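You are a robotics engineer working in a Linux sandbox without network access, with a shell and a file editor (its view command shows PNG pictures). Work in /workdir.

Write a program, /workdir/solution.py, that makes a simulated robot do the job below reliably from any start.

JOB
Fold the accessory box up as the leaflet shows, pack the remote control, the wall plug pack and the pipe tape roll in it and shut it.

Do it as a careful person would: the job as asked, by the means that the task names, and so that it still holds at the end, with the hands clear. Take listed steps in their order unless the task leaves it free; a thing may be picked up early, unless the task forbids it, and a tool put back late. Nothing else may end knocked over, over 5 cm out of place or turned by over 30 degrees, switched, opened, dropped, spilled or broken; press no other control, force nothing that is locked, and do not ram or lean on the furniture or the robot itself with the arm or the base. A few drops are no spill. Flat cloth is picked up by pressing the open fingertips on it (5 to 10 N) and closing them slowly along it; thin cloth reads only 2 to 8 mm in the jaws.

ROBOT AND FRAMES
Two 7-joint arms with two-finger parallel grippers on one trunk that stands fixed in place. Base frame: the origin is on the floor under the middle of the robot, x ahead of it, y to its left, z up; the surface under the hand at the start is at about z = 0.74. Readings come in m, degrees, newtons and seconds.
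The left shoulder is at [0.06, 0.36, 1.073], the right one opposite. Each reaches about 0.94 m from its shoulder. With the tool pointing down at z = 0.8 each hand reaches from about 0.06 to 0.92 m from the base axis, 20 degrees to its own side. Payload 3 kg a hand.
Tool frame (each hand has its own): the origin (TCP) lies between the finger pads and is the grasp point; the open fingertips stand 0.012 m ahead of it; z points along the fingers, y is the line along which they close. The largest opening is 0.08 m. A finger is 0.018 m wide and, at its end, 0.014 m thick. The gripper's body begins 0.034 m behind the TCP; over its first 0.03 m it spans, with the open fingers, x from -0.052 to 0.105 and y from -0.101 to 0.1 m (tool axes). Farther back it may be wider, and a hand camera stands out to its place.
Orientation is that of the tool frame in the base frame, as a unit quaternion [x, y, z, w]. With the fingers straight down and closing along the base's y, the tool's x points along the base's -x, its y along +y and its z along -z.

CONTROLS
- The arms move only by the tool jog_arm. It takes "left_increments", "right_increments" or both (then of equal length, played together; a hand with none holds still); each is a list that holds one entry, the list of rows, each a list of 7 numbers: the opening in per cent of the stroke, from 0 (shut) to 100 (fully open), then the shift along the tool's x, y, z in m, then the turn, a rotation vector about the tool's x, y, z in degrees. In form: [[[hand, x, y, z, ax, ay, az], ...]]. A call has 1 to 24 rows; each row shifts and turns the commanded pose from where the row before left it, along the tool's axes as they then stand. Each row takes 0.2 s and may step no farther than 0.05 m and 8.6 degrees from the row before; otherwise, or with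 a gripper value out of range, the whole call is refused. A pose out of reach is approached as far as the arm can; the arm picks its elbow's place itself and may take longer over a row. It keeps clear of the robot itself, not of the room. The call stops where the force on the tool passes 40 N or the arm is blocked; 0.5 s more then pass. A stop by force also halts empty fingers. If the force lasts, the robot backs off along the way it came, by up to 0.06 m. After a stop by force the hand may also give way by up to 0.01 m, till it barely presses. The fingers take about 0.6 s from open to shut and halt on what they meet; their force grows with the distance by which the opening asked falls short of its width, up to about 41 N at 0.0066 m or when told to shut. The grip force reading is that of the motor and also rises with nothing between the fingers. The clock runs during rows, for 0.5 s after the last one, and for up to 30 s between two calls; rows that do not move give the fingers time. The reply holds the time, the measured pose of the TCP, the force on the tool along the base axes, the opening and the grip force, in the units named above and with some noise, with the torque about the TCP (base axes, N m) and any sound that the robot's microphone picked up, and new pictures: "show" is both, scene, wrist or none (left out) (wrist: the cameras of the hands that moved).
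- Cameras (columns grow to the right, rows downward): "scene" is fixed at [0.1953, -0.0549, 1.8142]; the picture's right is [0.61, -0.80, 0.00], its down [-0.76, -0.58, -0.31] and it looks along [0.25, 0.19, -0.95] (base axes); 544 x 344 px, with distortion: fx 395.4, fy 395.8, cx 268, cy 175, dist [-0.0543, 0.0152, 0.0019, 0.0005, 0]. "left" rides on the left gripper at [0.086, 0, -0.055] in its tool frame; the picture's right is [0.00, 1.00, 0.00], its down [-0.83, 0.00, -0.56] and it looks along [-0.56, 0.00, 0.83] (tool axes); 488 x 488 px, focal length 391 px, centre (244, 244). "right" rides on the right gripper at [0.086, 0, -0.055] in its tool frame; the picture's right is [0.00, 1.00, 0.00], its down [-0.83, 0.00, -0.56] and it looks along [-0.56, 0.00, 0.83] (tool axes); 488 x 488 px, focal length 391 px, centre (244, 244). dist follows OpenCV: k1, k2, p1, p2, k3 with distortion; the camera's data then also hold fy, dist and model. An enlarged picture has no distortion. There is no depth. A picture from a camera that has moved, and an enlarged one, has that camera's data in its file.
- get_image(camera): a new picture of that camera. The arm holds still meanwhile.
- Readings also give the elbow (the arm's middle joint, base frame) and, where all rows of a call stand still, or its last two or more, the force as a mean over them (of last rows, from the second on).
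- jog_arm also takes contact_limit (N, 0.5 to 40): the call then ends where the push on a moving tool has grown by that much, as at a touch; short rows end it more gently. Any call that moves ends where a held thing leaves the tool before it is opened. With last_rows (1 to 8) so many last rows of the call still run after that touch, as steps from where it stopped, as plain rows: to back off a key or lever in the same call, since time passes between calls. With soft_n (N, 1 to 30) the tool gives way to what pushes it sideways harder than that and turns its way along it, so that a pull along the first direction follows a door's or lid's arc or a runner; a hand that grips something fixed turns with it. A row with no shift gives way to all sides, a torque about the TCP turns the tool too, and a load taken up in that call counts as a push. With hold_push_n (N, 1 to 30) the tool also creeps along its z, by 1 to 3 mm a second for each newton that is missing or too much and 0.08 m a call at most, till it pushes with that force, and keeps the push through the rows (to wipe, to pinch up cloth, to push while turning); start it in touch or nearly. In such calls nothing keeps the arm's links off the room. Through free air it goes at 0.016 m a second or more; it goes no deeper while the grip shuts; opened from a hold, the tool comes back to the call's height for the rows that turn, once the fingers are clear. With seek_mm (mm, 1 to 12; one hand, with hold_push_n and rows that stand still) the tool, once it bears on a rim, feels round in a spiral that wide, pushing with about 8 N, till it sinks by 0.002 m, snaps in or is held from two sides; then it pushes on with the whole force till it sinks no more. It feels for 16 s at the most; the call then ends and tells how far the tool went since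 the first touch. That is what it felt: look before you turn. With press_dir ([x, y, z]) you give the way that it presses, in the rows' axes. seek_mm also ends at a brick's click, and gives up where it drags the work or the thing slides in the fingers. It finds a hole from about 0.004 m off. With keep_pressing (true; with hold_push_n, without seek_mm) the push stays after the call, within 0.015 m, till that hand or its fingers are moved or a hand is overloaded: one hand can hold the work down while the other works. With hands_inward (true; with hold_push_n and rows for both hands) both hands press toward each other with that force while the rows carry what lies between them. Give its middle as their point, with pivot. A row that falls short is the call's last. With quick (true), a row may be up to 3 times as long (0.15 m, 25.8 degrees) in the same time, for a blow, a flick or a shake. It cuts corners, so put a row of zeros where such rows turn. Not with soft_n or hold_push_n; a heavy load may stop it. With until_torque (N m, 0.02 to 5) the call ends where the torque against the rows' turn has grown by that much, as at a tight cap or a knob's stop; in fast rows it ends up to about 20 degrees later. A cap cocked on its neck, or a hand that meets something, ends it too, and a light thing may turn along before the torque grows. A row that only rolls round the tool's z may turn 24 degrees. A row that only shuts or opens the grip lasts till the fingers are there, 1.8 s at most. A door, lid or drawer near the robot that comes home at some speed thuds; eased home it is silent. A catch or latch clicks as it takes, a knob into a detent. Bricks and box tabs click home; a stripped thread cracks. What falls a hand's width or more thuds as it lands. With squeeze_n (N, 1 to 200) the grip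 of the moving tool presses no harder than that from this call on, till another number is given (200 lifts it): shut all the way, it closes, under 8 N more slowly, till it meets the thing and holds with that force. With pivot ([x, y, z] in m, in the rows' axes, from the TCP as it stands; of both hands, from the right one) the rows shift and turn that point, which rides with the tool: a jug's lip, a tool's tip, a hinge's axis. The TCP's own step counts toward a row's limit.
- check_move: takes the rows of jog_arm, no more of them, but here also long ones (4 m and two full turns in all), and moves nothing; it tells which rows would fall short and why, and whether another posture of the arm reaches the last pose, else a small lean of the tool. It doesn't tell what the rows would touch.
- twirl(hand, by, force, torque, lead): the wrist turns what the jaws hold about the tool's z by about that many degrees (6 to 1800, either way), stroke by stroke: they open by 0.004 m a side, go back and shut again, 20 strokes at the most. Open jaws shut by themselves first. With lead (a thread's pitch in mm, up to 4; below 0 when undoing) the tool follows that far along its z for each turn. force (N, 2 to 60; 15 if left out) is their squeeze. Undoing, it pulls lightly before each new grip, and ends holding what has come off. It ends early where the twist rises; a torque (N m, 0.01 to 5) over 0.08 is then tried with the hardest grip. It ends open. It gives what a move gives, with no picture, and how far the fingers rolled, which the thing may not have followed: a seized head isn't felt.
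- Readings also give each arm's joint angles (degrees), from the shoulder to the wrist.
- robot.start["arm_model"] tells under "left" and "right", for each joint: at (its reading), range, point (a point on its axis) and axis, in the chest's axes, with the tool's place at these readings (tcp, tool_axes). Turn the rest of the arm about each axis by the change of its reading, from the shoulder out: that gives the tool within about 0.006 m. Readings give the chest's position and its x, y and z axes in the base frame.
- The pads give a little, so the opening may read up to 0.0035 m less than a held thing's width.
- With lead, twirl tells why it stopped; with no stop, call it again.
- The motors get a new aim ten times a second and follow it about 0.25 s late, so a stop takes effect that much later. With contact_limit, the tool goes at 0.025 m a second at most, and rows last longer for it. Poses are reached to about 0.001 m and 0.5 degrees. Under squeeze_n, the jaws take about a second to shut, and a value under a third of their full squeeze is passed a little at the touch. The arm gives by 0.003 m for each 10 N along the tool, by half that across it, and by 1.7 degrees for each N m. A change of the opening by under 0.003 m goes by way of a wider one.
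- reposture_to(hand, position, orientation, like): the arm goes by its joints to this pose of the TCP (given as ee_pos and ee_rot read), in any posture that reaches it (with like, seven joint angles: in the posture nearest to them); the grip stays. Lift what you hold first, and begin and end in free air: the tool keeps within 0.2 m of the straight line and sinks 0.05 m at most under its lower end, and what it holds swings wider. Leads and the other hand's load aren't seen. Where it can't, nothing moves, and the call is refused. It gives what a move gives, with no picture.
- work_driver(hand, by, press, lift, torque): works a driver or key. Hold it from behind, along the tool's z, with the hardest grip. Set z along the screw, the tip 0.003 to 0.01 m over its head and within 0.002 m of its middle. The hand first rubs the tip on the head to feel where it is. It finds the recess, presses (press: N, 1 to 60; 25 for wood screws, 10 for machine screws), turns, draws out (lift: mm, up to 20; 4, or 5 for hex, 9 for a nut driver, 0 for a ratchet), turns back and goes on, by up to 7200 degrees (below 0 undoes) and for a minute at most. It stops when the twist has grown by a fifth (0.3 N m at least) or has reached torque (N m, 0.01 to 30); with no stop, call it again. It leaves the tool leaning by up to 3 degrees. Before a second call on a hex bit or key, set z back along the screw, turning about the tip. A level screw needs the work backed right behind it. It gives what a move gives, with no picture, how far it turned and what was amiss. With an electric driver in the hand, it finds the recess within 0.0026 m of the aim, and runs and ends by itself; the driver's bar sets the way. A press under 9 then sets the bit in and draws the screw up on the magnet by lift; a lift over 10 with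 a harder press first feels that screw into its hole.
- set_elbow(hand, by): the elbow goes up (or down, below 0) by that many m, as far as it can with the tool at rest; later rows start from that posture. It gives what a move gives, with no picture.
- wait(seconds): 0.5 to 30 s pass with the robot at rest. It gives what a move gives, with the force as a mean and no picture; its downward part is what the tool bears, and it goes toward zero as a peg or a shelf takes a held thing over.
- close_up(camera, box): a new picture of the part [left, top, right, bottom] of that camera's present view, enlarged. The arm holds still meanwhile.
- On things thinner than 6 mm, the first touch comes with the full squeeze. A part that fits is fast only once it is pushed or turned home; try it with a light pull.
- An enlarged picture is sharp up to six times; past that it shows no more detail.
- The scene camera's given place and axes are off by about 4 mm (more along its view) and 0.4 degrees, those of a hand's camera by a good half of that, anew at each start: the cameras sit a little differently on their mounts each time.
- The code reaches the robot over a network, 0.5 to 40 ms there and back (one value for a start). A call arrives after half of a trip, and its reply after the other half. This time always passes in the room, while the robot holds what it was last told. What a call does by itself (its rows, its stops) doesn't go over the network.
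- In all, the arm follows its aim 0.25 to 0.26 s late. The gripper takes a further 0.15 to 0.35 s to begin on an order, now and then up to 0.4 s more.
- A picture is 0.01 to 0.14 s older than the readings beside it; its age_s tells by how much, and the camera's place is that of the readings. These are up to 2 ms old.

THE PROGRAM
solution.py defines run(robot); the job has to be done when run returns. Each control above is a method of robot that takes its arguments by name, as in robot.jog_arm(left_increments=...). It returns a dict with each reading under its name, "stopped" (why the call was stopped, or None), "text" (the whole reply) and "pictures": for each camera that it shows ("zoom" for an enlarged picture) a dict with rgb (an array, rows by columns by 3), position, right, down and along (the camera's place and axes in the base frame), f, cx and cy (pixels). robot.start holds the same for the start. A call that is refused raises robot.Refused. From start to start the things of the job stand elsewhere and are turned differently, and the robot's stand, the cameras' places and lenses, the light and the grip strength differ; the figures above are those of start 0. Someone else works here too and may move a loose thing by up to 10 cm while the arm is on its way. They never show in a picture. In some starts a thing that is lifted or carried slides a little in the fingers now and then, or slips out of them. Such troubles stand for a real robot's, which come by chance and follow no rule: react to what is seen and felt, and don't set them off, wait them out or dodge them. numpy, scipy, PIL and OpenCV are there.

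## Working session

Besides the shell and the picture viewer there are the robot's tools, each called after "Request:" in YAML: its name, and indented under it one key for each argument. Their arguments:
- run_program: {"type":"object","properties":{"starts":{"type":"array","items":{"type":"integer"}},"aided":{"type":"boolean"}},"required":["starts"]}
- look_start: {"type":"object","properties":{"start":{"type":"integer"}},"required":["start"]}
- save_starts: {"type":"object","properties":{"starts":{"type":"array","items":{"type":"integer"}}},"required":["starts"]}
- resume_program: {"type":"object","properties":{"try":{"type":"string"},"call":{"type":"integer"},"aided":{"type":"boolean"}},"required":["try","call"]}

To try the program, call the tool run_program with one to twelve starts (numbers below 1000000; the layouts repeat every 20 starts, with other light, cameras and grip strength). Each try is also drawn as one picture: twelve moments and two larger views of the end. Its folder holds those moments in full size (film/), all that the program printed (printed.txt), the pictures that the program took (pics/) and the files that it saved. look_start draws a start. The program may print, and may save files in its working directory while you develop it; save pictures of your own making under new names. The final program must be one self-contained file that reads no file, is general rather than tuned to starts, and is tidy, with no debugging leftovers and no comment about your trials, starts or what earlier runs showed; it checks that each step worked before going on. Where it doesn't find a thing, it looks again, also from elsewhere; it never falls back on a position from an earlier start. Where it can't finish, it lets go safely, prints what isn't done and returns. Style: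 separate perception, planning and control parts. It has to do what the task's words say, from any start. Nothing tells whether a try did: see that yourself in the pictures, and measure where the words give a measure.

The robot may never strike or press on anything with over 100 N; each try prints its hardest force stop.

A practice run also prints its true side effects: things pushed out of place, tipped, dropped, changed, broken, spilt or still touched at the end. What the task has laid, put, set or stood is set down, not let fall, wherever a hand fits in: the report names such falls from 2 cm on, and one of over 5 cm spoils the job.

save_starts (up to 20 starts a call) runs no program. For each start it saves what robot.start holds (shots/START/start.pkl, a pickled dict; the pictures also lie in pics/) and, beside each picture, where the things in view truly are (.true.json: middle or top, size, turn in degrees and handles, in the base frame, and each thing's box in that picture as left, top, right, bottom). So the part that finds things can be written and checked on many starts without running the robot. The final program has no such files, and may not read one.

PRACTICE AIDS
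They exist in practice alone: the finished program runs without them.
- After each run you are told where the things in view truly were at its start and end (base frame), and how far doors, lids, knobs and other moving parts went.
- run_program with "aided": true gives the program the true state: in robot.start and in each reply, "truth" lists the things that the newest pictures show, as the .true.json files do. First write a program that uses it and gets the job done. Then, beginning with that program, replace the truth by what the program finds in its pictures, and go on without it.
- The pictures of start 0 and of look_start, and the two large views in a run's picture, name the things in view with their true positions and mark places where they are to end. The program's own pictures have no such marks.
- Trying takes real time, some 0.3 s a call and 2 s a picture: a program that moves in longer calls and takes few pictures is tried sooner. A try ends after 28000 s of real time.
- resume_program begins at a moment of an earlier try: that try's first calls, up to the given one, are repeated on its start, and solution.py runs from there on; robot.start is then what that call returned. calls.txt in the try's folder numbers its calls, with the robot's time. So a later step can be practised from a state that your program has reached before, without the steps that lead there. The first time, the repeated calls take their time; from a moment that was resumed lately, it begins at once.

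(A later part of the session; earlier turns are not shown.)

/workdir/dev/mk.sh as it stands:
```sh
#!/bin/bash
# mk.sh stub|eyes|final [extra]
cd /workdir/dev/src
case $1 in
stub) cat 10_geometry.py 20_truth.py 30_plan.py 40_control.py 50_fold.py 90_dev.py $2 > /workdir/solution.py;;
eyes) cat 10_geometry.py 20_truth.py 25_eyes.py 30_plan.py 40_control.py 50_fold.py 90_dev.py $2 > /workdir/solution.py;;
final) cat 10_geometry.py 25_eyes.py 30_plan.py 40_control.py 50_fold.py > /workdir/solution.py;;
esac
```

```bash
cd /workdir/dev; rm -rf src_047; cp -r src src_047; ./mk.sh eyes; python -c "import ast;ast.parse(open('/workdir/solution.py').read())"
```

```text
(no output)
```

Request:
run_program:
  starts: [72,73,74,75,76,77,78,79,82,87]

```text
start 72: the program ran to its end; ended at 794 s after 377 calls; force stops 0; side effects: none; picture: runs/047_start72/film.png
truly, at the start (base frame, m): accessory box middle [0.34, 0.083, 0.741], turned -68.0 degrees; remote control middle [0.408, 0.48, 0.749], turned -4.0 degrees; accessory box inside top [0.344, 0.084, 0.743], turned -68.0 degrees; wall plug pack middle [0.531, -0.218, 0.751], turned 147.0 degrees; pipe tape roll middle [0.439, -0.414, 0.752], turned -169.0 degrees; accessory box right inner wall middle [0.416, -0.107, 0.741], turned to 0.0 degrees (shut 90.0, open 0.0); accessory box right back ear middle [0.472, -0.002, 0.741], turned to 0.0 degrees (shut 90.0, open 0.0); accessory box tuck flap middle [0.593, 0.184, 0.741], turned to -0.0 degrees (shut 90.0, open 0.0); accessory box right wall top middle [0.403, -0.075, 0.741], turned to 0.0 degrees (shut 90.0, open 0.0); accessory box right lid wing middle [0.555, 0.044, 0.741], turned to 0.0 degrees (shut 90.0, open 0.0); leaflet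 middle [0.792, 0.06, 0.873], turned -87.0 degrees; accessory box right outer wall middle [0.39, -0.043, 0.741], turned to 0.0 degrees (shut 90.0, open 0.0); accessory box lid middle [0.511, 0.151, 0.741], turned to -0.0 degrees (shut 90.0, open 0.0); accessory box left lid wing middle [0.469, 0.259, 0.741], turned to 0.0 degrees (shut 90.0, open 0.0); accessory box back wall middle [0.426, 0.117, 0.741], turned to -0.0 degrees (shut 90.0, open 0.0); accessory box right front ear middle [0.302, -0.07, 0.741], turned to -0.0 degrees (shut 90.0, open 0.0)
truly, at the end (base frame, m): accessory box left wall top middle [0.44, 0.102, 0.805], turned to 80.3 degrees (shut 90.0, open 0.0); accessory box right wall top middle [0.455, -0.098, 0.805], turned to 80.9 degrees (shut 90.0, open 0.0); accessory box left outer wall middle [0.439, 0.105, 0.773], turned to 89.6 degrees (shut 90.0, open 0.0); accessory box left lid wing middle [0.444, 0.091, 0.779], turned to 97.6 degrees (shut 90.0, open 0.0); accessory box right outer wall middle [0.455, -0.101, 0.773], turned to 89.6 degrees (shut 90.0, open 0.0); accessory box left inner wall middle [0.44, 0.098, 0.775], turned to 99.0 degrees (shut 90.0, open 0.0); accessory box right lid wing middle [0.458, -0.088, 0.779], turned to 94.5 degrees (shut 90.0, open 0.0); accessory box right inner wall middle [0.454, -0.094, 0.775], turned to 98.4 degrees (shut 90.0, open 0.0); accessory box right front ear middle [0.417, -0.101, 0.775], turned to 89.8 degrees (shut 90.0, open 0.0); accessory box left front ear middle [0.402, 0.099, 0.775], turned to 89.8 degrees (shut 90.0, open 0.0); accessory box lid middle [0.451, 0.002, 0.802], turned to 94.2 degrees (shut 90.0, open 0.0); accessory box back wall middle [0.51, 0.007, 0.773], turned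 to 88.0 degrees (shut 90.0, open 0.0); accessory box tuck flap middle [0.39, -0.002, 0.772], turned to 84.9 degrees (shut 90.0, open 0.0); accessory box front wall middle [0.382, -0.003, 0.773], turned to 83.6 degrees (shut 90.0, open 0.0); leaflet middle [0.792, 0.06, 0.873], turned -87.0 degrees
truly, parts that move: accessory box right inner wall turns from 90 (shut) to 0 (open) degrees: 0 at the start, 0 to 109.4 on the way, 98.4 at the end; accessory box right back ear turns from 90 (shut) to 0 (open) degrees: 0 at the start, -4.1 to 158.3 on the way, 89.5 at the end; accessory box tuck flap turns from 90 (shut) to 0 (open) degrees: -0 at the start, -0.3 to 108.9 on the way, 84.9 at the end; accessory box right wall top turns from 90 (shut) to 0 (open) degrees: 0 at the start, 0 to 80.9 on the way, 80.9 at the end; accessory box right lid wing turns from 90 (shut) to 0 (open) degrees: 0 at the start, 0 to 172 on the way, 94.5 at the end; accessory box right outer wall turns from 90 (shut) to 0 (open) degrees: 0 at the start, -2.8 to 90.5 on the way, 89.6 at the end; accessory box lid turns from 90 (shut) to 0 (open) degrees: -0 at the start, -91.1 to 94.2 on the way, 94.2 at the end; accessory box left lid wing turns from 90 (shut) to 0 (open) degrees: 0 at the start, -0.2 to 172 on the way, 97.6 at the end
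The box is folded, packed and shut.

start 73: the program ran to its end; ended at 858 s after 408 calls; force stops 0; side effects: none; picture: runs/047_start73/film.png
truly, at the start (base frame, m): accessory box middle [0.491, -0.05, 0.741], turned -106.0 degrees; remote control middle [0.487, 0.395, 0.749], turned 20.0 degrees; accessory box inside top [0.495, -0.051, 0.743], turned -106.0 degrees; wall plug pack middle [0.726, -0.297, 0.751], turned 158.0 degrees; pipe tape roll middle [0.549, -0.344, 0.752], turned 45.0 degrees; accessory box left inner wall middle [0.546, 0.147, 0.741], turned to 0.0 degrees (shut 90.0, open 0.0); accessory box right back ear middle [0.545, -0.197, 0.741], turned to 0.0 degrees (shut 90.0, open 0.0); accessory box left wall top middle [0.536, 0.114, 0.741], turned to 0.0 degrees (shut 90.0, open 0.0); accessory box right inner wall middle [0.436, -0.246, 0.741], turned to 0.0 degrees (shut 90.0, open 0.0); accessory box right lid wing middle [0.638, -0.211, 0.741], turned to 0.0 degrees (shut 90.0, open 0.0); accessory box left outer wall middle [0.527, 0.08, 0.741], turned to 0.0 degrees (shut 90.0, open 0.0); accessory box right wall top middle [0.445, -0.213, 0.741], turned to 0.0 degrees (shut 90.0, open 0.0); accessory box left front ear middle [0.437, 0.098, 0.741], turned to -0.0 degrees (shut 90.0, open 0.0); accessory box right outer wall middle [0.454, -0.18, 0.741], turned to 0.0 degrees (shut 90.0, open 0.0); accessory box left back ear middle [0.613, 0.048, 0.741], turned to 0.0 degrees (shut 90.0, open 0.0); accessory box front wall middle [0.401, -0.025, 0.741], turned to 0.0 degrees (shut 90.0, open 0.0)
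truly, at the end (base frame, m): accessory box left wall top middle [0.459, 0.103, 0.805], turned to 80.8 degrees (shut 90.0, open 0.0); accessory box right wall top middle [0.472, -0.097, 0.805], turned to 79.3 degrees (shut 90.0, open 0.0); accessory box left outer wall middle [0.458, 0.106, 0.773], turned to 89.6 degrees (shut 90.0, open 0.0); accessory box left lid wing middle [0.464, 0.093, 0.779], turned to 95.1 degrees (shut 90.0, open 0.0); accessory box left inner wall middle [0.459, 0.099, 0.775], turned to 98.4 degrees (shut 90.0, open 0.0); accessory box right outer wall middle [0.472, -0.1, 0.773], turned to 89.6 degrees (shut 90.0, open 0.0); accessory box right lid wing middle [0.475, -0.086, 0.779], turned to 97.6 degrees (shut 90.0, open 0.0); accessory box right inner wall middle [0.472, -0.093, 0.775], turned to 99.9 degrees (shut 90.0, open 0.0); accessory box right front ear middle [0.434, -0.099, 0.775], turned to 89.7 degrees (shut 90.0, open 0.0); accessory box left front ear middle [0.421, 0.1, 0.775], turned to 89.8 degrees (shut 90.0, open 0.0); accessory box lid middle [0.47, 0.003, 0.802], turned to 94.7 degrees (shut 90.0, open 0.0); accessory box back wall middle [0.528, 0.007, 0.773], turned to 87.5 degrees (shut 90.0, open 0.0); accessory box tuck flap middle [0.408, -0.001, 0.772], turned to 84.3 degrees (shut 90.0, open 0.0); accessory box front wall middle [0.4, -0.001, 0.773], turned to 83.6 degrees (shut 90.0, open 0.0)
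truly, parts that move: accessory box left inner wall turns from 90 (shut) to 0 (open) degrees: 0 at the start, 0 to 109.8 on the way, 98.4 at the end; accessory box right back ear turns from 90 (shut) to 0 (open) degrees: 0 at the start, 0 to 158.7 on the way, 89.5 at the end; accessory box left wall top turns from 90 (shut) to 0 (open) degrees: 0 at the start, 0 to 96.9 on the way, 80.8 at the end; accessory box right inner wall turns from 90 (shut) to 0 (open) degrees: 0 at the start, 0 to 111.3 on the way, 99.9 at the end; accessory box right lid wing turns from 90 (shut) to 0 (open) degrees: 0 at the start, 0 to 172 on the way, 97.6 at the end; accessory box left outer wall turns from 90 (shut) to 0 (open) degrees: 0 at the start, -3.5 to 90.5 on the way, 89.6 at the end; accessory box right wall top turns from 90 (shut) to 0 (open) degrees: 0 at the start, 0 to 80.3 on the way, 79.3 at the end; accessory box left front ear turns from 90 (shut) to 0 (open) degrees: -0 at the start, -0 to 162.6 on the way, 89.8 at the end
!!! FAIL 16 ['raise_front_wall', 'lay_aside'] stopped in row 7 (right hand): the held thing left the tool; the commanded pose is now the measured 
!!! FAIL 279 ['put_in_box', 'go'] stopped in row 8 (right hand): the held thing left the tool; the commanded pose is now the measured 
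!!! FAIL 311 ['put_in_box', 'go'] stopped in row 13 (right hand): the held thing left the tool; the commanded pose is now the measured
The box is folded, packed and shut.

start 74: the program ran to its end; ended at 720 s after 336 calls; force stops 0; side effects: none; picture: runs/047_start74/film.png
truly, at the start (base frame, m): accessory box middle [0.451, -0.011, 0.741], turned -89.0 degrees; remote control middle [0.662, 0.21, 0.749], turned -15.0 degrees; accessory box inside top [0.455, -0.011, 0.743], turned -89.0 degrees; wall plug pack middle [0.474, -0.368, 0.751], turned 123.0 degrees; pipe tape roll middle [0.598, -0.326, 0.752], turned 29.0 degrees; accessory box left lid wing middle [0.635, 0.106, 0.741], turned to 0.0 degrees (shut 90.0, open 0.0); accessory box left back ear middle [0.541, 0.117, 0.741], turned to 0.0 degrees (shut 90.0, open 0.0); accessory box lid middle [0.635, -0.009, 0.741], turned to -0.0 degrees (shut 90.0, open 0.0); accessory box back wall middle [0.544, -0.01, 0.741], turned to -0.0 degrees (shut 90.0, open 0.0); accessory box left outer wall middle [0.449, 0.124, 0.741], turned to 0.0 degrees (shut 90.0, open 0.0); accessory box right inner wall middle [0.452, -0.215, 0.741], turned to 0.0 degrees (shut 90.0, open 0.0); accessory box left wall top middle [0.449, 0.159, 0.741], turned to 0.0 degrees (shut 90.0, open 0.0); accessory box tuck flap middle [0.723, -0.009, 0.741], turned to -0.0 degrees (shut 90.0, open 0.0); accessory box left inner wall middle [0.449, 0.193, 0.741], turned to 0.0 degrees (shut 90.0, open 0.0); accessory box right wall top middle [0.452, -0.181, 0.741], turned to 0.0 degrees (shut 90.0, open 0.0); accessory box right back ear middle [0.543, -0.138, 0.741], turned to 0.0 degrees (shut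 90.0, open 0.0)
truly, at the end (base frame, m): accessory box left wall top middle [0.461, 0.102, 0.805], turned to 78.9 degrees (shut 90.0, open 0.0); accessory box right wall top middle [0.475, -0.098, 0.805], turned to 80.6 degrees (shut 90.0, open 0.0); accessory box left outer wall middle [0.461, 0.105, 0.773], turned to 89.6 degrees (shut 90.0, open 0.0); accessory box left lid wing middle [0.465, 0.091, 0.779], turned to 97.5 degrees (shut 90.0, open 0.0); accessory box left inner wall middle [0.461, 0.098, 0.775], turned to 100.3 degrees (shut 90.0, open 0.0); accessory box right outer wall middle [0.476, -0.101, 0.773], turned to 89.6 degrees (shut 90.0, open 0.0); accessory box right lid wing middle [0.478, -0.087, 0.779], turned to 96.3 degrees (shut 90.0, open 0.0); accessory box right front ear middle [0.438, -0.1, 0.775], turned to 89.9 degrees (shut 90.0, open 0.0); accessory box right inner wall middle [0.475, -0.094, 0.775], turned to 98.6 degrees (shut 90.0, open 0.0); accessory box left front ear middle [0.423, 0.099, 0.775], turned to 89.7 degrees (shut 90.0, open 0.0); accessory box lid middle [0.472, 0.002, 0.802], turned to 94.3 degrees (shut 90.0, open 0.0); accessory box back wall middle [0.531, 0.007, 0.773], turned to 87.9 degrees (shut 90.0, open 0.0); accessory box tuck flap middle [0.411, -0.002, 0.772], turned to 84.8 degrees (shut 90.0, open 0.0); accessory box front wall middle [0.403, -0.002, 0.773], turned to 83.6 degrees (shut 90.0, open 0.0)
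truly, parts that move: accessory box left lid wing turns from 90 (shut) to 0 (open) degrees: 0 at the start, -0.6 to 172 on the way, 97.5 at the end; accessory box left back ear turns from 90 (shut) to 0 (open) degrees: 0 at the start, 0 to 156.8 on the way, 89.5 at the end; accessory box lid turns from 90 (shut) to 0 (open) degrees: -0 at the start, -89.6 to 94.3 on the way, 94.3 at the end; accessory box back wall turns from 90 (shut) to 0 (open) degrees: -0 at the start, -0.1 to 140 on the way, 87.9 at the end; accessory box left outer wall turns from 90 (shut) to 0 (open) degrees: 0 at the start, -0.2 to 90.5 on the way, 89.6 at the end; accessory box right inner wall turns from 90 (shut) to 0 (open) degrees: 0 at the start, 0 to 110.2 on the way, 98.6 at the end; accessory box left wall top turns from 90 (shut) to 0 (open) degrees: 0 at the start, 0 to 80.2 on the way, 78.9 at the end; accessory box tuck flap turns from 90 (shut) to 0 (open) degrees: -0 at the start, -0.5 to 108.7 on the way, 84.8 at the end
The box is folded, packed and shut.

start 75: the program ran to its end; ended at 690 s after 325 calls; force stops 0; side effects: none; picture: runs/047_start75/film.png
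truly, at the start (base frame, m): accessory box middle [0.419, -0.085, 0.741], turned -82.0 degrees; remote control middle [0.452, 0.399, 0.749], turned 161.0 degrees; accessory box inside top [0.423, -0.084, 0.743], turned -82.0 degrees; wall plug pack middle [0.516, -0.469, 0.751], turned -43.0 degrees; pipe tape roll middle [0.592, -0.316, 0.752], turned -72.0 degrees; accessory box right inner wall middle [0.448, -0.287, 0.741], turned to 0.0 degrees (shut 90.0, open 0.0); leaflet middle [0.85, 0.003, 0.873], turned -90.0 degrees; accessory box right wall top middle [0.443, -0.253, 0.741], turned to 0.0 degrees (shut 90.0, open 0.0); accessory box right outer wall middle [0.438, -0.218, 0.741], turned to 0.0 degrees (shut 90.0, open 0.0); accessory box left lid wing middle [0.586, 0.056, 0.741], turned to 0.0 degrees (shut 90.0, open 0.0); accessory box right front ear middle [0.346, -0.224, 0.741], turned to -0.0 degrees (shut 90.0, open 0.0); accessory box right back ear middle [0.528, -0.198, 0.741], turned to 0.0 degrees (shut 90.0, open 0.0); accessory box tuck flap middle [0.688, -0.046, 0.741], turned to -0.0 degrees (shut 90.0, open 0.0); accessory box lid middle [0.601, -0.058, 0.741], turned to -0.0 degrees (shut 90.0, open 0.0); accessory box left back ear middle [0.491, 0.055, 0.741], turned to 0.0 degrees (shut 90.0, open 0.0); accessory box right lid wing middle [0.619, -0.172, 0.741], turned to 0.0 degrees (shut 90.0, open 0.0)
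truly, at the end (base frame, m): accessory box left wall top middle [0.464, 0.105, 0.805], turned to 80.1 degrees (shut 90.0, open 0.0); accessory box right wall top middle [0.472, -0.095, 0.805], turned to 82.8 degrees (shut 90.0, open 0.0); accessory box left outer wall middle [0.464, 0.109, 0.773], turned to 89.6 degrees (shut 90.0, open 0.0); accessory box left lid wing middle [0.468, 0.094, 0.779], turned to 97.5 degrees (shut 90.0, open 0.0); accessory box left inner wall middle [0.464, 0.101, 0.775], turned to 99.1 degrees (shut 90.0, open 0.0); accessory box right outer wall middle [0.472, -0.098, 0.773], turned to 89.6 degrees (shut 90.0, open 0.0); accessory box right lid wing middle [0.475, -0.084, 0.779], turned to 96.8 degrees (shut 90.0, open 0.0); accessory box left front ear middle [0.427, 0.104, 0.775], turned to 89.5 degrees (shut 90.0, open 0.0); accessory box right inner wall middle [0.472, -0.091, 0.774], turned to 96.5 degrees (shut 90.0, open 0.0); accessory box right front ear middle [0.434, -0.096, 0.775], turned to 89.8 degrees (shut 90.0, open 0.0); accessory box lid middle [0.472, 0.005, 0.802], turned to 94.4 degrees (shut 90.0, open 0.0); accessory box back wall middle [0.531, 0.007, 0.773], turned to 87.8 degrees (shut 90.0, open 0.0); accessory box tuck flap middle [0.411, 0.003, 0.772], turned to 84.7 degrees (shut 90.0, open 0.0); accessory box front wall middle [0.403, 0.003, 0.773], turned to 83.8 degrees (shut 90.0, open 0.0)
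truly, parts that move: accessory box right inner wall turns from 90 (shut) to 0 (open) degrees: 0 at the start, 0 to 102.8 on the way, 96.5 at the end; accessory box right wall top turns from 90 (shut) to 0 (open) degrees: 0 at the start, 0 to 82.8 on the way, 82.8 at the end; accessory box right outer wall turns from 90 (shut) to 0 (open) degrees: 0 at the start, -2.6 to 90.5 on the way, 89.6 at the end; accessory box left lid wing turns from 90 (shut) to 0 (open) degrees: 0 at the start, -1.1 to 172 on the way, 97.5 at the end; accessory box right front ear turns from 90 (shut) to 0 (open) degrees: -0 at the start, -0 to 162.4 on the way, 89.8 at the end; accessory box right back ear turns from 90 (shut) to 0 (open) degrees: 0 at the start, -3.7 to 158.2 on the way, 89.5 at the end; accessory box tuck flap turns from 90 (shut) to 0 (open) degrees: -0 at the start, -1.3 to 111.3 on the way, 84.7 at the end; accessory box lid turns from 90 (shut) to 0 (open) degrees: -0 at the start, -92.2 to 94.4 on the way, 94.4 at the end
The box is folded, packed and shut.

start 76: the program ran to its end; ended at 765 s after 369 calls; force stops 1, the hardest at 42 N; side effects: none; picture: runs/047_start76/film.png
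truly, at the start (base frame, m): accessory box middle [0.367, -0.085, 0.741], turned -119.0 degrees; remote control middle [0.588, 0.195, 0.749], turned 72.0 degrees; accessory box inside top [0.371, -0.087, 0.743], turned -119.0 degrees; wall plug pack middle [0.569, -0.401, 0.751], turned -106.0 degrees; pipe tape roll middle [0.322, -0.385, 0.752], turned 163.0 degrees; accessory box right back ear middle [0.385, -0.241, 0.741], turned to 0.0 degrees (shut 90.0, open 0.0); accessory box right lid wing middle [0.473, -0.277, 0.741], turned to 0.0 degrees (shut 90.0, open 0.0); accessory box left back ear middle [0.509, -0.019, 0.741], turned to 0.0 degrees (shut 90.0, open 0.0); accessory box left outer wall middle [0.433, 0.032, 0.741], turned to 0.0 degrees (shut 90.0, open 0.0); accessory box right inner wall middle [0.268, -0.264, 0.741], turned to 0.0 degrees (shut 90.0, open 0.0); accessory box left wall top middle [0.45, 0.063, 0.741], turned to 0.0 degrees (shut 90.0, open 0.0); accessory box right wall top middle [0.284, -0.234, 0.741], turned to 0.0 degrees (shut 90.0, open 0.0); accessory box left inner wall middle [0.467, 0.093, 0.741], turned to 0.0 degrees (shut 90.0, open 0.0); accessory box right outer wall middle [0.301, -0.203, 0.741], turned to 0.0 degrees (shut 90.0, open 0.0); accessory box left lid wing middle [0.585, -0.075, 0.741], turned to 0.0 degrees (shut 90.0, open 0.0); accessory box back wall middle [0.449, -0.131, 0.741], turned to -0.0 degrees (shut 90.0, open 0.0)
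truly, at the end (base frame, m): accessory box left wall top middle [0.442, 0.106, 0.805], turned to 84.9 degrees (shut 90.0, open 0.0); accessory box right wall top middle [0.463, -0.093, 0.805], turned to 80.5 degrees (shut 90.0, open 0.0); accessory box left lid wing middle [0.448, 0.096, 0.779], turned to 95.8 degrees (shut 90.0, open 0.0); accessory box left outer wall middle [0.442, 0.11, 0.773], turned to 89.6 degrees (shut 90.0, open 0.0); accessory box left inner wall middle [0.443, 0.103, 0.774], turned to 94.4 degrees (shut 90.0, open 0.0); accessory box right outer wall middle [0.464, -0.096, 0.773], turned to 89.6 degrees (shut 90.0, open 0.0); accessory box right lid wing middle [0.466, -0.082, 0.779], turned to 95.9 degrees (shut 90.0, open 0.0); accessory box right front ear middle [0.426, -0.097, 0.774], turned to 89.5 degrees (shut 90.0, open 0.0); accessory box right inner wall middle [0.463, -0.089, 0.775], turned to 98.8 degrees (shut 90.0, open 0.0); accessory box left front ear middle [0.405, 0.102, 0.774], turned to 89.7 degrees (shut 90.0, open 0.0); accessory box lid middle [0.457, 0.007, 0.802], turned to 94.5 degrees (shut 90.0, open 0.0); accessory box back wall middle [0.515, 0.013, 0.773], turned to 87.6 degrees (shut 90.0, open 0.0); accessory box tuck flap middle [0.396, 0.001, 0.772], turned to 84.5 degrees (shut 90.0, open 0.0); accessory box front wall middle [0.388, 0.0, 0.773], turned to 83.9 degrees (shut 90.0, open 0.0); leaflet middle [0.784, -0.082, 0.873], turned -96.0 degrees
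truly, parts that move: accessory box right back ear turns from 90 (shut) to 0 (open) degrees: 0 at the start, 0 to 158.5 on the way, 89.5 at the end; accessory box right lid wing turns from 90 (shut) to 0 (open) degrees: 0 at the start, -1 to 172 on the way, 95.9 at the end; accessory box left back ear turns from 90 (shut) to 0 (open) degrees: 0 at the start, -4.6 to 159 on the way, 89.5 at the end; accessory box left outer wall turns from 90 (shut) to 0 (open) degrees: 0 at the start, -2.6 to 90.4 on the way, 89.6 at the end; accessory box right inner wall turns from 90 (shut) to 0 (open) degrees: 0 at the start, 0 to 110.4 on the way, 98.8 at the end; accessory box left wall top turns from 90 (shut) to 0 (open) degrees: 0 at the start, 0 to 97.4 on the way, 84.9 at the end; accessory box right wall top turns from 90 (shut) to 0 (open) degrees: 0 at the start, 0 to 98.7 on the way, 80.5 at the end; accessory box left inner wall turns from 90 (shut) to 0 (open) degrees: 0 at the start, 0 to 107.9 on the way, 94.4 at the end
!!! FAIL 104 ['swing_base_over', 'go'] stopped in row 23 (left hand): the force on the tool passed its limit at 42 N (the readings are from
The box is folded, packed and shut.

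start 77: the program ran to its end; ended at 750 s after 362 calls; force stops 0; side effects: none; picture: runs/047_start77/film.png
truly, at the start (base frame, m): accessory box middle [0.43, -0.092, 0.741], turned -74.0 degrees; remote control middle [0.34, 0.291, 0.749], turned 178.0 degrees; accessory box inside top [0.433, -0.091, 0.743], turned -74.0 degrees; wall plug pack middle [0.362, -0.438, 0.751], turned 10.0 degrees; pipe tape roll middle [0.412, -0.34, 0.752], turned 91.0 degrees; accessory box lid middle [0.607, -0.041, 0.741], turned to -0.0 degrees (shut 90.0, open 0.0); accessory box left lid wing middle [0.576, 0.07, 0.741], turned to 0.0 degrees (shut 90.0, open 0.0); accessory box tuck flap middle [0.691, -0.017, 0.741], turned to -0.0 degrees (shut 90.0, open 0.0); leaflet middle [0.849, -0.033, 0.873], turned -91.0 degrees; accessory box back wall middle [0.519, -0.066, 0.741], turned to -0.0 degrees (shut 90.0, open 0.0); accessory box left back ear middle [0.482, 0.056, 0.741], turned to 0.0 degrees (shut 90.0, open 0.0); accessory box right lid wing middle [0.64, -0.152, 0.741], turned to 0.0 degrees (shut 90.0, open 0.0); accessory box right inner wall middle [0.486, -0.288, 0.741], turned to 0.0 degrees (shut 90.0, open 0.0); accessory box right back ear middle [0.553, -0.189, 0.741], turned to 0.0 degrees (shut 90.0, open 0.0); accessory box right wall top middle [0.477, -0.255, 0.741], turned to 0.0 degrees (shut 90.0, open 0.0); accessory box left outer wall middle [0.392, 0.038, 0.741], turned to 0.0 degrees (shut 90.0, open 0.0)
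truly, at the end (base frame, m): accessory box left wall top middle [0.451, 0.103, 0.805], turned to 81.2 degrees (shut 90.0, open 0.0); accessory box right wall top middle [0.471, -0.096, 0.805], turned to 82.0 degrees (shut 90.0, open 0.0); accessory box left outer wall middle [0.451, 0.106, 0.773], turned to 89.6 degrees (shut 90.0, open 0.0); accessory box left lid wing middle [0.457, 0.093, 0.779], turned to 97.3 degrees (shut 90.0, open 0.0); accessory box left inner wall middle [0.451, 0.099, 0.775], turned to 98.1 degrees (shut 90.0, open 0.0); accessory box right outer wall middle [0.472, -0.099, 0.773], turned to 89.6 degrees (shut 90.0, open 0.0); accessory box right front ear middle [0.434, -0.1, 0.775], turned to 89.8 degrees (shut 90.0, open 0.0); accessory box right lid wing middle [0.475, -0.085, 0.779], turned to 97.0 degrees (shut 90.0, open 0.0); accessory box right inner wall middle [0.471, -0.092, 0.774], turned to 97.3 degrees (shut 90.0, open 0.0); accessory box left front ear middle [0.414, 0.099, 0.775], turned to 89.7 degrees (shut 90.0, open 0.0); accessory box lid middle [0.466, 0.004, 0.802], turned to 95.2 degrees (shut 90.0, open 0.0); accessory box back wall middle [0.524, 0.01, 0.773], turned to 87.0 degrees (shut 90.0, open 0.0); accessory box tuck flap middle [0.405, -0.002, 0.772], turned to 83.8 degrees (shut 90.0, open 0.0); accessory box front wall middle [0.396, -0.003, 0.773], turned to 83.7 degrees (shut 90.0, open 0.0)
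truly, parts that move: accessory box lid turns from 90 (shut) to 0 (open) degrees: -0 at the start, -89.7 to 95.2 on the way, 95.2 at the end; accessory box left lid wing turns from 90 (shut) to 0 (open) degrees: 0 at the start, -0.3 to 172 on the way, 97.3 at the end; accessory box tuck flap turns from 90 (shut) to 0 (open) degrees: -0 at the start, -1.1 to 107.8 on the way, 83.8 at the end; accessory box back wall turns from 90 (shut) to 0 (open) degrees: -0 at the start, -0.1 to 139.6 on the way, 87 at the end; accessory box left back ear turns from 90 (shut) to 0 (open) degrees: 0 at the start, 0 to 157.5 on the way, 89.5 at the end; accessory box right lid wing turns from 90 (shut) to 0 (open) degrees: 0 at the start, 0 to 172 on the way, 97 at the end; accessory box right inner wall turns from 90 (shut) to 0 (open) degrees: 0 at the start, 0 to 109.2 on the way, 97.3 at the end; accessory box right back ear turns from 90 (shut) to 0 (open) degrees: 0 at the start, -3.6 to 160.1 on the way, 89.5 at the end
The box is folded, packed and shut.

start 78: the program ran to its end; ended at 761 s after 362 calls; force stops 0; side effects: none; picture: runs/047_start78/film.png
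truly, at the start (base frame, m): accessory box middle [0.469, -0.015, 0.741], turned -98.0 degrees; remote control middle [0.497, 0.345, 0.749], turned 107.0 degrees; accessory box inside top [0.473, -0.016, 0.743], turned -98.0 degrees; wall plug pack middle [0.572, -0.291, 0.751], turned -22.0 degrees; pipe tape roll middle [0.721, -0.224, 0.752], turned -123.0 degrees; accessory box left back ear middle [0.577, 0.098, 0.741], turned to 0.0 degrees (shut 90.0, open 0.0); accessory box left lid wing middle [0.668, 0.074, 0.741], turned to 0.0 degrees (shut 90.0, open 0.0); accessory box left inner wall middle [0.497, 0.187, 0.741], turned to 0.0 degrees (shut 90.0, open 0.0); accessory box left wall top middle [0.492, 0.153, 0.741], turned to 0.0 degrees (shut 90.0, open 0.0); accessory box left outer wall middle [0.487, 0.119, 0.741], turned to 0.0 degrees (shut 90.0, open 0.0); accessory box back wall middle [0.561, -0.028, 0.741], turned to -0.0 degrees (shut 90.0, open 0.0); accessory box lid middle [0.651, -0.04, 0.741], turned to -0.0 degrees (shut 90.0, open 0.0); accessory box left front ear middle [0.395, 0.124, 0.741], turned to -0.0 degrees (shut 90.0, open 0.0); accessory box tuck flap middle [0.738, -0.052, 0.741], turned to -0.0 degrees (shut 90.0, open 0.0); accessory box right inner wall middle [0.441, -0.217, 0.741], turned to 0.0 degrees (shut 90.0, open 0.0); accessory box right back ear middle [0.542, -0.154, 0.741], turned to 0.0 degrees (shut 90.0, open 0.0)
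truly, at the end (base frame, m): accessory box middle [0.466, 0.003, 0.741], turned -85.0 degrees; accessory box left wall top middle [0.457, 0.103, 0.805], turned to 81.1 degrees (shut 90.0, open 0.0); accessory box right wall top middle [0.476, -0.097, 0.805], turned to 79.0 degrees (shut 90.0, open 0.0); accessory box left outer wall middle [0.457, 0.106, 0.773], turned to 89.6 degrees (shut 90.0, open 0.0); accessory box left lid wing middle [0.464, 0.093, 0.779], turned to 96.3 degrees (shut 90.0, open 0.0); accessory box left inner wall middle [0.458, 0.099, 0.775], turned to 98.2 degrees (shut 90.0, open 0.0); accessory box right outer wall middle [0.476, -0.1, 0.773], turned to 89.6 degrees (shut 90.0, open 0.0); accessory box right front ear middle [0.438, -0.1, 0.775], turned to 89.6 degrees (shut 90.0, open 0.0); accessory box right lid wing middle [0.48, -0.085, 0.779], turned to 97.6 degrees (shut 90.0, open 0.0); accessory box right inner wall middle [0.475, -0.093, 0.775], turned to 100.2 degrees (shut 90.0, open 0.0); accessory box left front ear middle [0.42, 0.099, 0.775], turned to 89.8 degrees (shut 90.0, open 0.0); accessory box lid middle [0.472, 0.004, 0.802], turned to 96.0 degrees (shut 90.0, open 0.0); accessory box back wall middle [0.53, 0.009, 0.773], turned to 86.2 degrees (shut 90.0, open 0.0); accessory box tuck flap middle [0.41, -0.002, 0.772], turned to 82.9 degrees (shut 90.0, open 0.0); accessory box front wall middle [0.402, -0.003, 0.773], turned to 83.6 degrees (shut 90.0, open 0.0)
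truly, parts that move: accessory box left back ear turns from 90 (shut) to 0 (open) degrees: 0 at the start, -2.2 to 158.5 on the way, 89.5 at the end; accessory box left lid wing turns from 90 (shut) to 0 (open) degrees: 0 at the start, 0 to 172 on the way, 96.3 at the end; accessory box left inner wall turns from 90 (shut) to 0 (open) degrees: 0 at the start, 0 to 110.6 on the way, 98.2 at the end; accessory box left wall top turns from 90 (shut) to 0 (open) degrees: 0 at the start, 0 to 95.3 on the way, 81.1 at the end; accessory box left outer wall turns from 90 (shut) to 0 (open) degrees: 0 at the start, -3.2 to 90.5 on the way, 89.6 at the end; accessory box back wall turns from 90 (shut) to 0 (open) degrees: -0 at the start, -0.1 to 140 on the way, 86.2 at the end; accessory box lid turns from 90 (shut) to 0 (open) degrees: -0 at the start, -92.1 to 96 on the way, 96 at the end; accessory box left front ear turns from 90 (shut) to 0 (open) degrees: -0 at the start, -0 to 162.1 on the way, 89.8 at the end
The box is folded, packed and shut.

start 79: the program ran to its end; ended at 728 s after 337 calls; force stops 0; side effects: none; picture: runs/047_start79/film.png
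truly, at the start (base frame, m): accessory box middle [0.36, -0.066, 0.741], turned -62.0 degrees; remote control middle [0.48, 0.384, 0.749], turned 45.0 degrees; accessory box inside top [0.363, -0.064, 0.743], turned -62.0 degrees; wall plug pack middle [0.348, -0.383, 0.751], turned 142.0 degrees; pipe tape roll middle [0.681, -0.311, 0.752], turned 24.0 degrees; accessory box right inner wall middle [0.455, -0.247, 0.741], turned to 0.0 degrees (shut 90.0, open 0.0); accessory box right wall top middle [0.439, -0.216, 0.741], turned to 0.0 degrees (shut 90.0, open 0.0); accessory box right front ear middle [0.338, -0.221, 0.741], turned to -0.0 degrees (shut 90.0, open 0.0); accessory box right outer wall middle [0.423, -0.185, 0.741], turned to 0.0 degrees (shut 90.0, open 0.0); accessory box right back ear middle [0.5, -0.136, 0.741], turned to 0.0 degrees (shut 90.0, open 0.0); accessory box tuck flap middle [0.601, 0.061, 0.741], turned to -0.0 degrees (shut 90.0, open 0.0); leaflet middle [0.784, -0.01, 0.873], turned -92.0 degrees; accessory box left lid wing middle [0.47, 0.123, 0.741], turned to 0.0 degrees (shut 90.0, open 0.0); accessory box front wall middle [0.278, -0.109, 0.741], turned to 0.0 degrees (shut 90.0, open 0.0); accessory box lid middle [0.523, 0.02, 0.741], turned to -0.0 degrees (shut 90.0, open 0.0); accessory box right lid wing middle [0.578, -0.082, 0.741], turned to 0.0 degrees (shut 90.0, open 0.0)
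truly, at the end (base frame, m): accessory box left wall top middle [0.442, 0.104, 0.805], turned to 80.9 degrees (shut 90.0, open 0.0); accessory box right wall top middle [0.459, -0.095, 0.805], turned to 80.8 degrees (shut 90.0, open 0.0); accessory box left outer wall middle [0.442, 0.108, 0.773], turned to 89.6 degrees (shut 90.0, open 0.0); accessory box left lid wing middle [0.447, 0.094, 0.779], turned to 97.1 degrees (shut 90.0, open 0.0); accessory box left inner wall middle [0.442, 0.101, 0.775], turned to 98.4 degrees (shut 90.0, open 0.0); accessory box right outer wall middle [0.46, -0.099, 0.773], turned to 89.6 degrees (shut 90.0, open 0.0); accessory box right lid wing middle [0.463, -0.084, 0.779], turned to 97.5 degrees (shut 90.0, open 0.0); accessory box right inner wall middle [0.459, -0.091, 0.775], turned to 98.5 degrees (shut 90.0, open 0.0); accessory box right front ear middle [0.422, -0.098, 0.775], turned to 89.7 degrees (shut 90.0, open 0.0); accessory box left front ear middle [0.405, 0.101, 0.775], turned to 89.8 degrees (shut 90.0, open 0.0); accessory box lid middle [0.455, 0.005, 0.802], turned to 94.8 degrees (shut 90.0, open 0.0); accessory box back wall middle [0.513, 0.01, 0.773], turned to 87.4 degrees (shut 90.0, open 0.0); accessory box tuck flap middle [0.394, 0.0, 0.772], turned to 84.3 degrees (shut 90.0, open 0.0); accessory box front wall middle [0.386, -0.001, 0.773], turned to 83.7 degrees (shut 90.0, open 0.0)
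truly, parts that move: accessory box right inner wall turns from 90 (shut) to 0 (open) degrees: 0 at the start, 0 to 109.9 on the way, 98.5 at the end; accessory box right wall top turns from 90 (shut) to 0 (open) degrees: 0 at the start, 0 to 98.3 on the way, 80.8 at the end; accessory box right front ear turns from 90 (shut) to 0 (open) degrees: -0 at the start, -0 to 163.3 on the way, 89.7 at the end; accessory box right outer wall turns from 90 (shut) to 0 (open) degrees: 0 at the start, 0 to 90.5 on the way, 89.6 at the end; accessory box right back ear turns from 90 (shut) to 0 (open) degrees: 0 at the start, 0 to 159.3 on the way, 89.5 at the end; accessory box tuck flap turns from 90 (shut) to 0 (open) degrees: -0 at the start, -1.2 to 107.8 on the way, 84.3 at the end; accessory box left lid wing turns from 90 (shut) to 0 (open) degrees: 0 at the start, 0 to 172 on the way, 97.1 at the end; accessory box front wall turns from 90 (shut) to 0 (open) degrees: 0 at the start, -34.3 to 114.5 on the way, 83.7 at the end
The box is folded, packed and shut.

start 82: the program ran to its end; ended at 975 s after 574 calls; force stops 0; side effects: none; picture: runs/047_start82/film.png
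truly, at the start (base frame, m): accessory box middle [0.386, 0.0, 0.741], turned -62.0 degrees; remote control middle [0.53, 0.352, 0.749], turned -32.0 degrees; accessory box inside top [0.39, 0.002, 0.743], turned -62.0 degrees; wall plug pack middle [0.491, -0.41, 0.751], turned -62.0 degrees; pipe tape roll middle [0.603, -0.213, 0.752], turned -113.0 degrees; accessory box right inner wall middle [0.482, -0.181, 0.741], turned to 0.0 degrees (shut 90.0, open 0.0); accessory box right wall top middle [0.466, -0.15, 0.741], turned to 0.0 degrees (shut 90.0, open 0.0); accessory box left lid wing middle [0.496, 0.189, 0.741], turned to 0.0 degrees (shut 90.0, open 0.0); accessory box tuck flap middle [0.627, 0.127, 0.741], turned to -0.0 degrees (shut 90.0, open 0.0); accessory box lid middle [0.549, 0.086, 0.741], turned to -0.0 degrees (shut 90.0, open 0.0); accessory box right outer wall middle [0.449, -0.119, 0.741], turned to 0.0 degrees (shut 90.0, open 0.0); accessory box right front ear middle [0.365, -0.156, 0.741], turned to -0.0 degrees (shut 90.0, open 0.0); accessory box left back ear middle [0.408, 0.155, 0.741], turned to 0.0 degrees (shut 90.0, open 0.0); accessory box back wall middle [0.469, 0.043, 0.741], turned to -0.0 degrees (shut 90.0, open 0.0); leaflet middle [0.793, 0.022, 0.873], turned -93.0 degrees; accessory box right back ear middle [0.527, -0.07, 0.741], turned to 0.0 degrees (shut 90.0, open 0.0)
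truly, at the end (base frame, m): accessory box middle [0.461, -0.002, 0.741], turned -89.0 degrees; remote control middle [0.5, -0.004, 0.752], turned 1.0 degrees; accessory box inside top [0.465, -0.002, 0.743], turned -89.0 degrees; wall plug pack middle [0.443, -0.031, 0.754], turned -89.0 degrees; pipe tape roll middle [0.429, -0.186, 0.752], turned -107.0 degrees; accessory box left lid wing middle [0.561, 0.089, 0.859], turned to 97.4 degrees (shut 90.0, open 0.0); accessory box right lid wing middle [0.565, -0.09, 0.859], turned to 94.2 degrees (shut 90.0, open 0.0); accessory box right wall top middle [0.464, -0.102, 0.805], turned to 85.4 degrees (shut 90.0, open 0.0); accessory box left wall top middle [0.459, 0.098, 0.805], turned to 80.6 degrees (shut 90.0, open 0.0); accessory box tuck flap middle [0.623, 0.001, 0.904], turned to 55.4 degrees (shut 90.0, open 0.0); accessory box right outer wall middle [0.464, -0.106, 0.773], turned to 89.5 degrees (shut 90.0, open 0.0); accessory box right inner wall middle [0.463, -0.099, 0.774], turned to 93.9 degrees (shut 90.0, open 0.0); accessory box right back ear middle [0.5, -0.101, 0.774], turned to 89.5 degrees (shut 90.0, open 0.0); accessory box left outer wall middle [0.459, 0.101, 0.773], turned to 89.6 degrees (shut 90.0, open 0.0); accessory box left back ear middle [0.496, 0.099, 0.774], turned to 89.5 degrees (shut 90.0, open 0.0); accessory box left inner wall middle [0.459, 0.094, 0.775], turned to 98.6 degrees (shut 90.0, open 0.0)
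truly, parts that move: accessory box right inner wall turns from 90 (shut) to 0 (open) degrees: 0 at the start, 0 to 110.9 on the way, 93.9 at the end; accessory box right wall top turns from 90 (shut) to 0 (open) degrees: 0 at the start, 0 to 97.8 on the way, 85.4 at the end; accessory box left lid wing turns from 90 (shut) to 0 (open) degrees: 0 at the start, -1.2 to 172 on the way, 97.4 at the end; accessory box tuck flap turns from 90 (shut) to 0 (open) degrees: -0 at the start, -1.1 to 99.8 on the way, 55.4 at the end; accessory box lid turns from 90 (shut) to 0 (open) degrees: -0 at the start, -90.7 to 23.3 on the way, -48.8 at the end; accessory box right outer wall turns from 90 (shut) to 0 (open) degrees: 0 at the start, -2.6 to 90.5 on the way, 89.5 at the end; accessory box right front ear turns from 90 (shut) to 0 (open) degrees: -0 at the start, -0 to 162.5 on the way, 89.5 at the end; accessory box left back ear turns from 90 (shut) to 0 (open) degrees: 0 at the start, 0 to 158.2 on the way, 89.5 at the end
!!! FAIL 308 ['put_in_box', 'go'] stopped in row 17 (right hand): the held thing left the tool; the commanded pose is now the measured
!!! FAIL 366 ['put_in_box', 'pick_up'] the pipe tape roll could not be picked up
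!!! FAIL 416 ['put_in_box', 'pick_up'] the pipe tape roll could not be picked up
!!! FAIL 467 ['put_in_box', 'pick_up'] the pipe tape roll could not be picked up
!!! FAIL 519 ['put_in_box', 'pick_up'] the pipe tape roll could not be picked up
!!! FAIL 569 ['put_in_box', 'pick_up'] the pipe tape roll could not be picked up
Gave up packing the pipe tape roll: the pipe tape roll could not be picked up. Not done: packing the pipe tape roll, bringing the lid forward, shutting the lid.

start 87: the program ran to its end; ended at 787 s after 374 calls; force stops 0; side effects: none; picture: runs/047_start87/film.png
truly, at the start (base frame, m): accessory box middle [0.379, -0.05, 0.741], turned -65.0 degrees; remote control middle [0.603, 0.314, 0.749], turned -34.0 degrees; accessory box inside top [0.383, -0.049, 0.743], turned -65.0 degrees; wall plug pack middle [0.372, -0.399, 0.751], turned 35.0 degrees; pipe tape roll middle [0.331, -0.284, 0.752], turned -143.0 degrees; accessory box left lid wing middle [0.497, 0.134, 0.741], turned to 0.0 degrees (shut 90.0, open 0.0); accessory box left back ear middle [0.407, 0.104, 0.741], turned to 0.0 degrees (shut 90.0, open 0.0); accessory box lid middle [0.546, 0.029, 0.741], turned to -0.0 degrees (shut 90.0, open 0.0); accessory box back wall middle [0.464, -0.01, 0.741], turned to -0.0 degrees (shut 90.0, open 0.0); accessory box tuck flap middle [0.625, 0.067, 0.741], turned to -0.0 degrees (shut 90.0, open 0.0); accessory box left outer wall middle [0.321, 0.072, 0.741], turned to 0.0 degrees (shut 90.0, open 0.0); accessory box left wall top middle [0.306, 0.103, 0.741], turned to 0.0 degrees (shut 90.0, open 0.0); accessory box right inner wall middle [0.467, -0.235, 0.741], turned to 0.0 degrees (shut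 90.0, open 0.0); accessory box right lid wing middle [0.596, -0.075, 0.741], turned to 0.0 degrees (shut 90.0, open 0.0); accessory box left inner wall middle [0.292, 0.134, 0.741], turned to 0.0 degrees (shut 90.0, open 0.0); accessory box right back ear middle [0.517, -0.126, 0.741], turned to 0.0 degrees (shut 90.0, open 0.0)
truly, at the end (base frame, m): accessory box left wall top middle [0.455, 0.105, 0.805], turned to 79.5 degrees (shut 90.0, open 0.0); accessory box right wall top middle [0.471, -0.095, 0.805], turned to 81.8 degrees (shut 90.0, open 0.0); accessory box left outer wall middle [0.455, 0.108, 0.773], turned to 89.6 degrees (shut 90.0, open 0.0); accessory box left lid wing middle [0.46, 0.094, 0.779], turned to 97.4 degrees (shut 90.0, open 0.0); accessory box left inner wall middle [0.455, 0.101, 0.775], turned to 99.8 degrees (shut 90.0, open 0.0); accessory box right outer wall middle [0.471, -0.098, 0.773], turned to 89.6 degrees (shut 90.0, open 0.0); accessory box right lid wing middle [0.474, -0.084, 0.779], turned to 95.6 degrees (shut 90.0, open 0.0); accessory box right front ear middle [0.433, -0.098, 0.775], turned to 89.9 degrees (shut 90.0, open 0.0); accessory box right inner wall middle [0.47, -0.091, 0.774], turned to 97.5 degrees (shut 90.0, open 0.0); accessory box left front ear middle [0.418, 0.102, 0.775], turned to 89.6 degrees (shut 90.0, open 0.0); accessory box lid middle [0.467, 0.005, 0.802], turned to 94.5 degrees (shut 90.0, open 0.0); accessory box back wall middle [0.525, 0.01, 0.773], turned to 87.7 degrees (shut 90.0, open 0.0); accessory box tuck flap middle [0.406, 0.001, 0.772], turned to 84.6 degrees (shut 90.0, open 0.0); accessory box front wall middle [0.398, 0.0, 0.773], turned to 83.7 degrees (shut 90.0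, open 0.0); leaflet middle [0.797, -0.036, 0.873], turned -88.0 degrees
truly, parts that move: accessory box left lid wing turns from 90 (shut) to 0 (open) degrees: 0 at the start, -1.4 to 172 on the way, 97.4 at the end; accessory box left back ear turns from 90 (shut) to 0 (open) degrees: 0 at the start, 0 to 159.1 on the way, 89.5 at the end; accessory box lid turns from 90 (shut) to 0 (open) degrees: -0 at the start, -91.5 to 94.5 on the way, 94.5 at the end; accessory box back wall turns from 90 (shut) to 0 (open) degrees: -0 at the start, -0 to 140.2 on the way, 87.7 at the end; accessory box tuck flap turns from 90 (shut) to 0 (open) degrees: -0 at the start, -1.5 to 112.6 on the way, 84.6 at the end; accessory box left outer wall turns from 90 (shut) to 0 (open) degrees: 0 at the start, -0.3 to 90.5 on the way, 89.6 at the end; accessory box left wall top turns from 90 (shut) to 0 (open) degrees: 0 at the start, 0 to 82.7 on the way, 79.5 at the end; accessory box right inner wall turns from 90 (shut) to 0 (open) degrees: 0 at the start, 0 to 104.9 on the way, 97.5 at the end
The box is folded, packed and shut.
```

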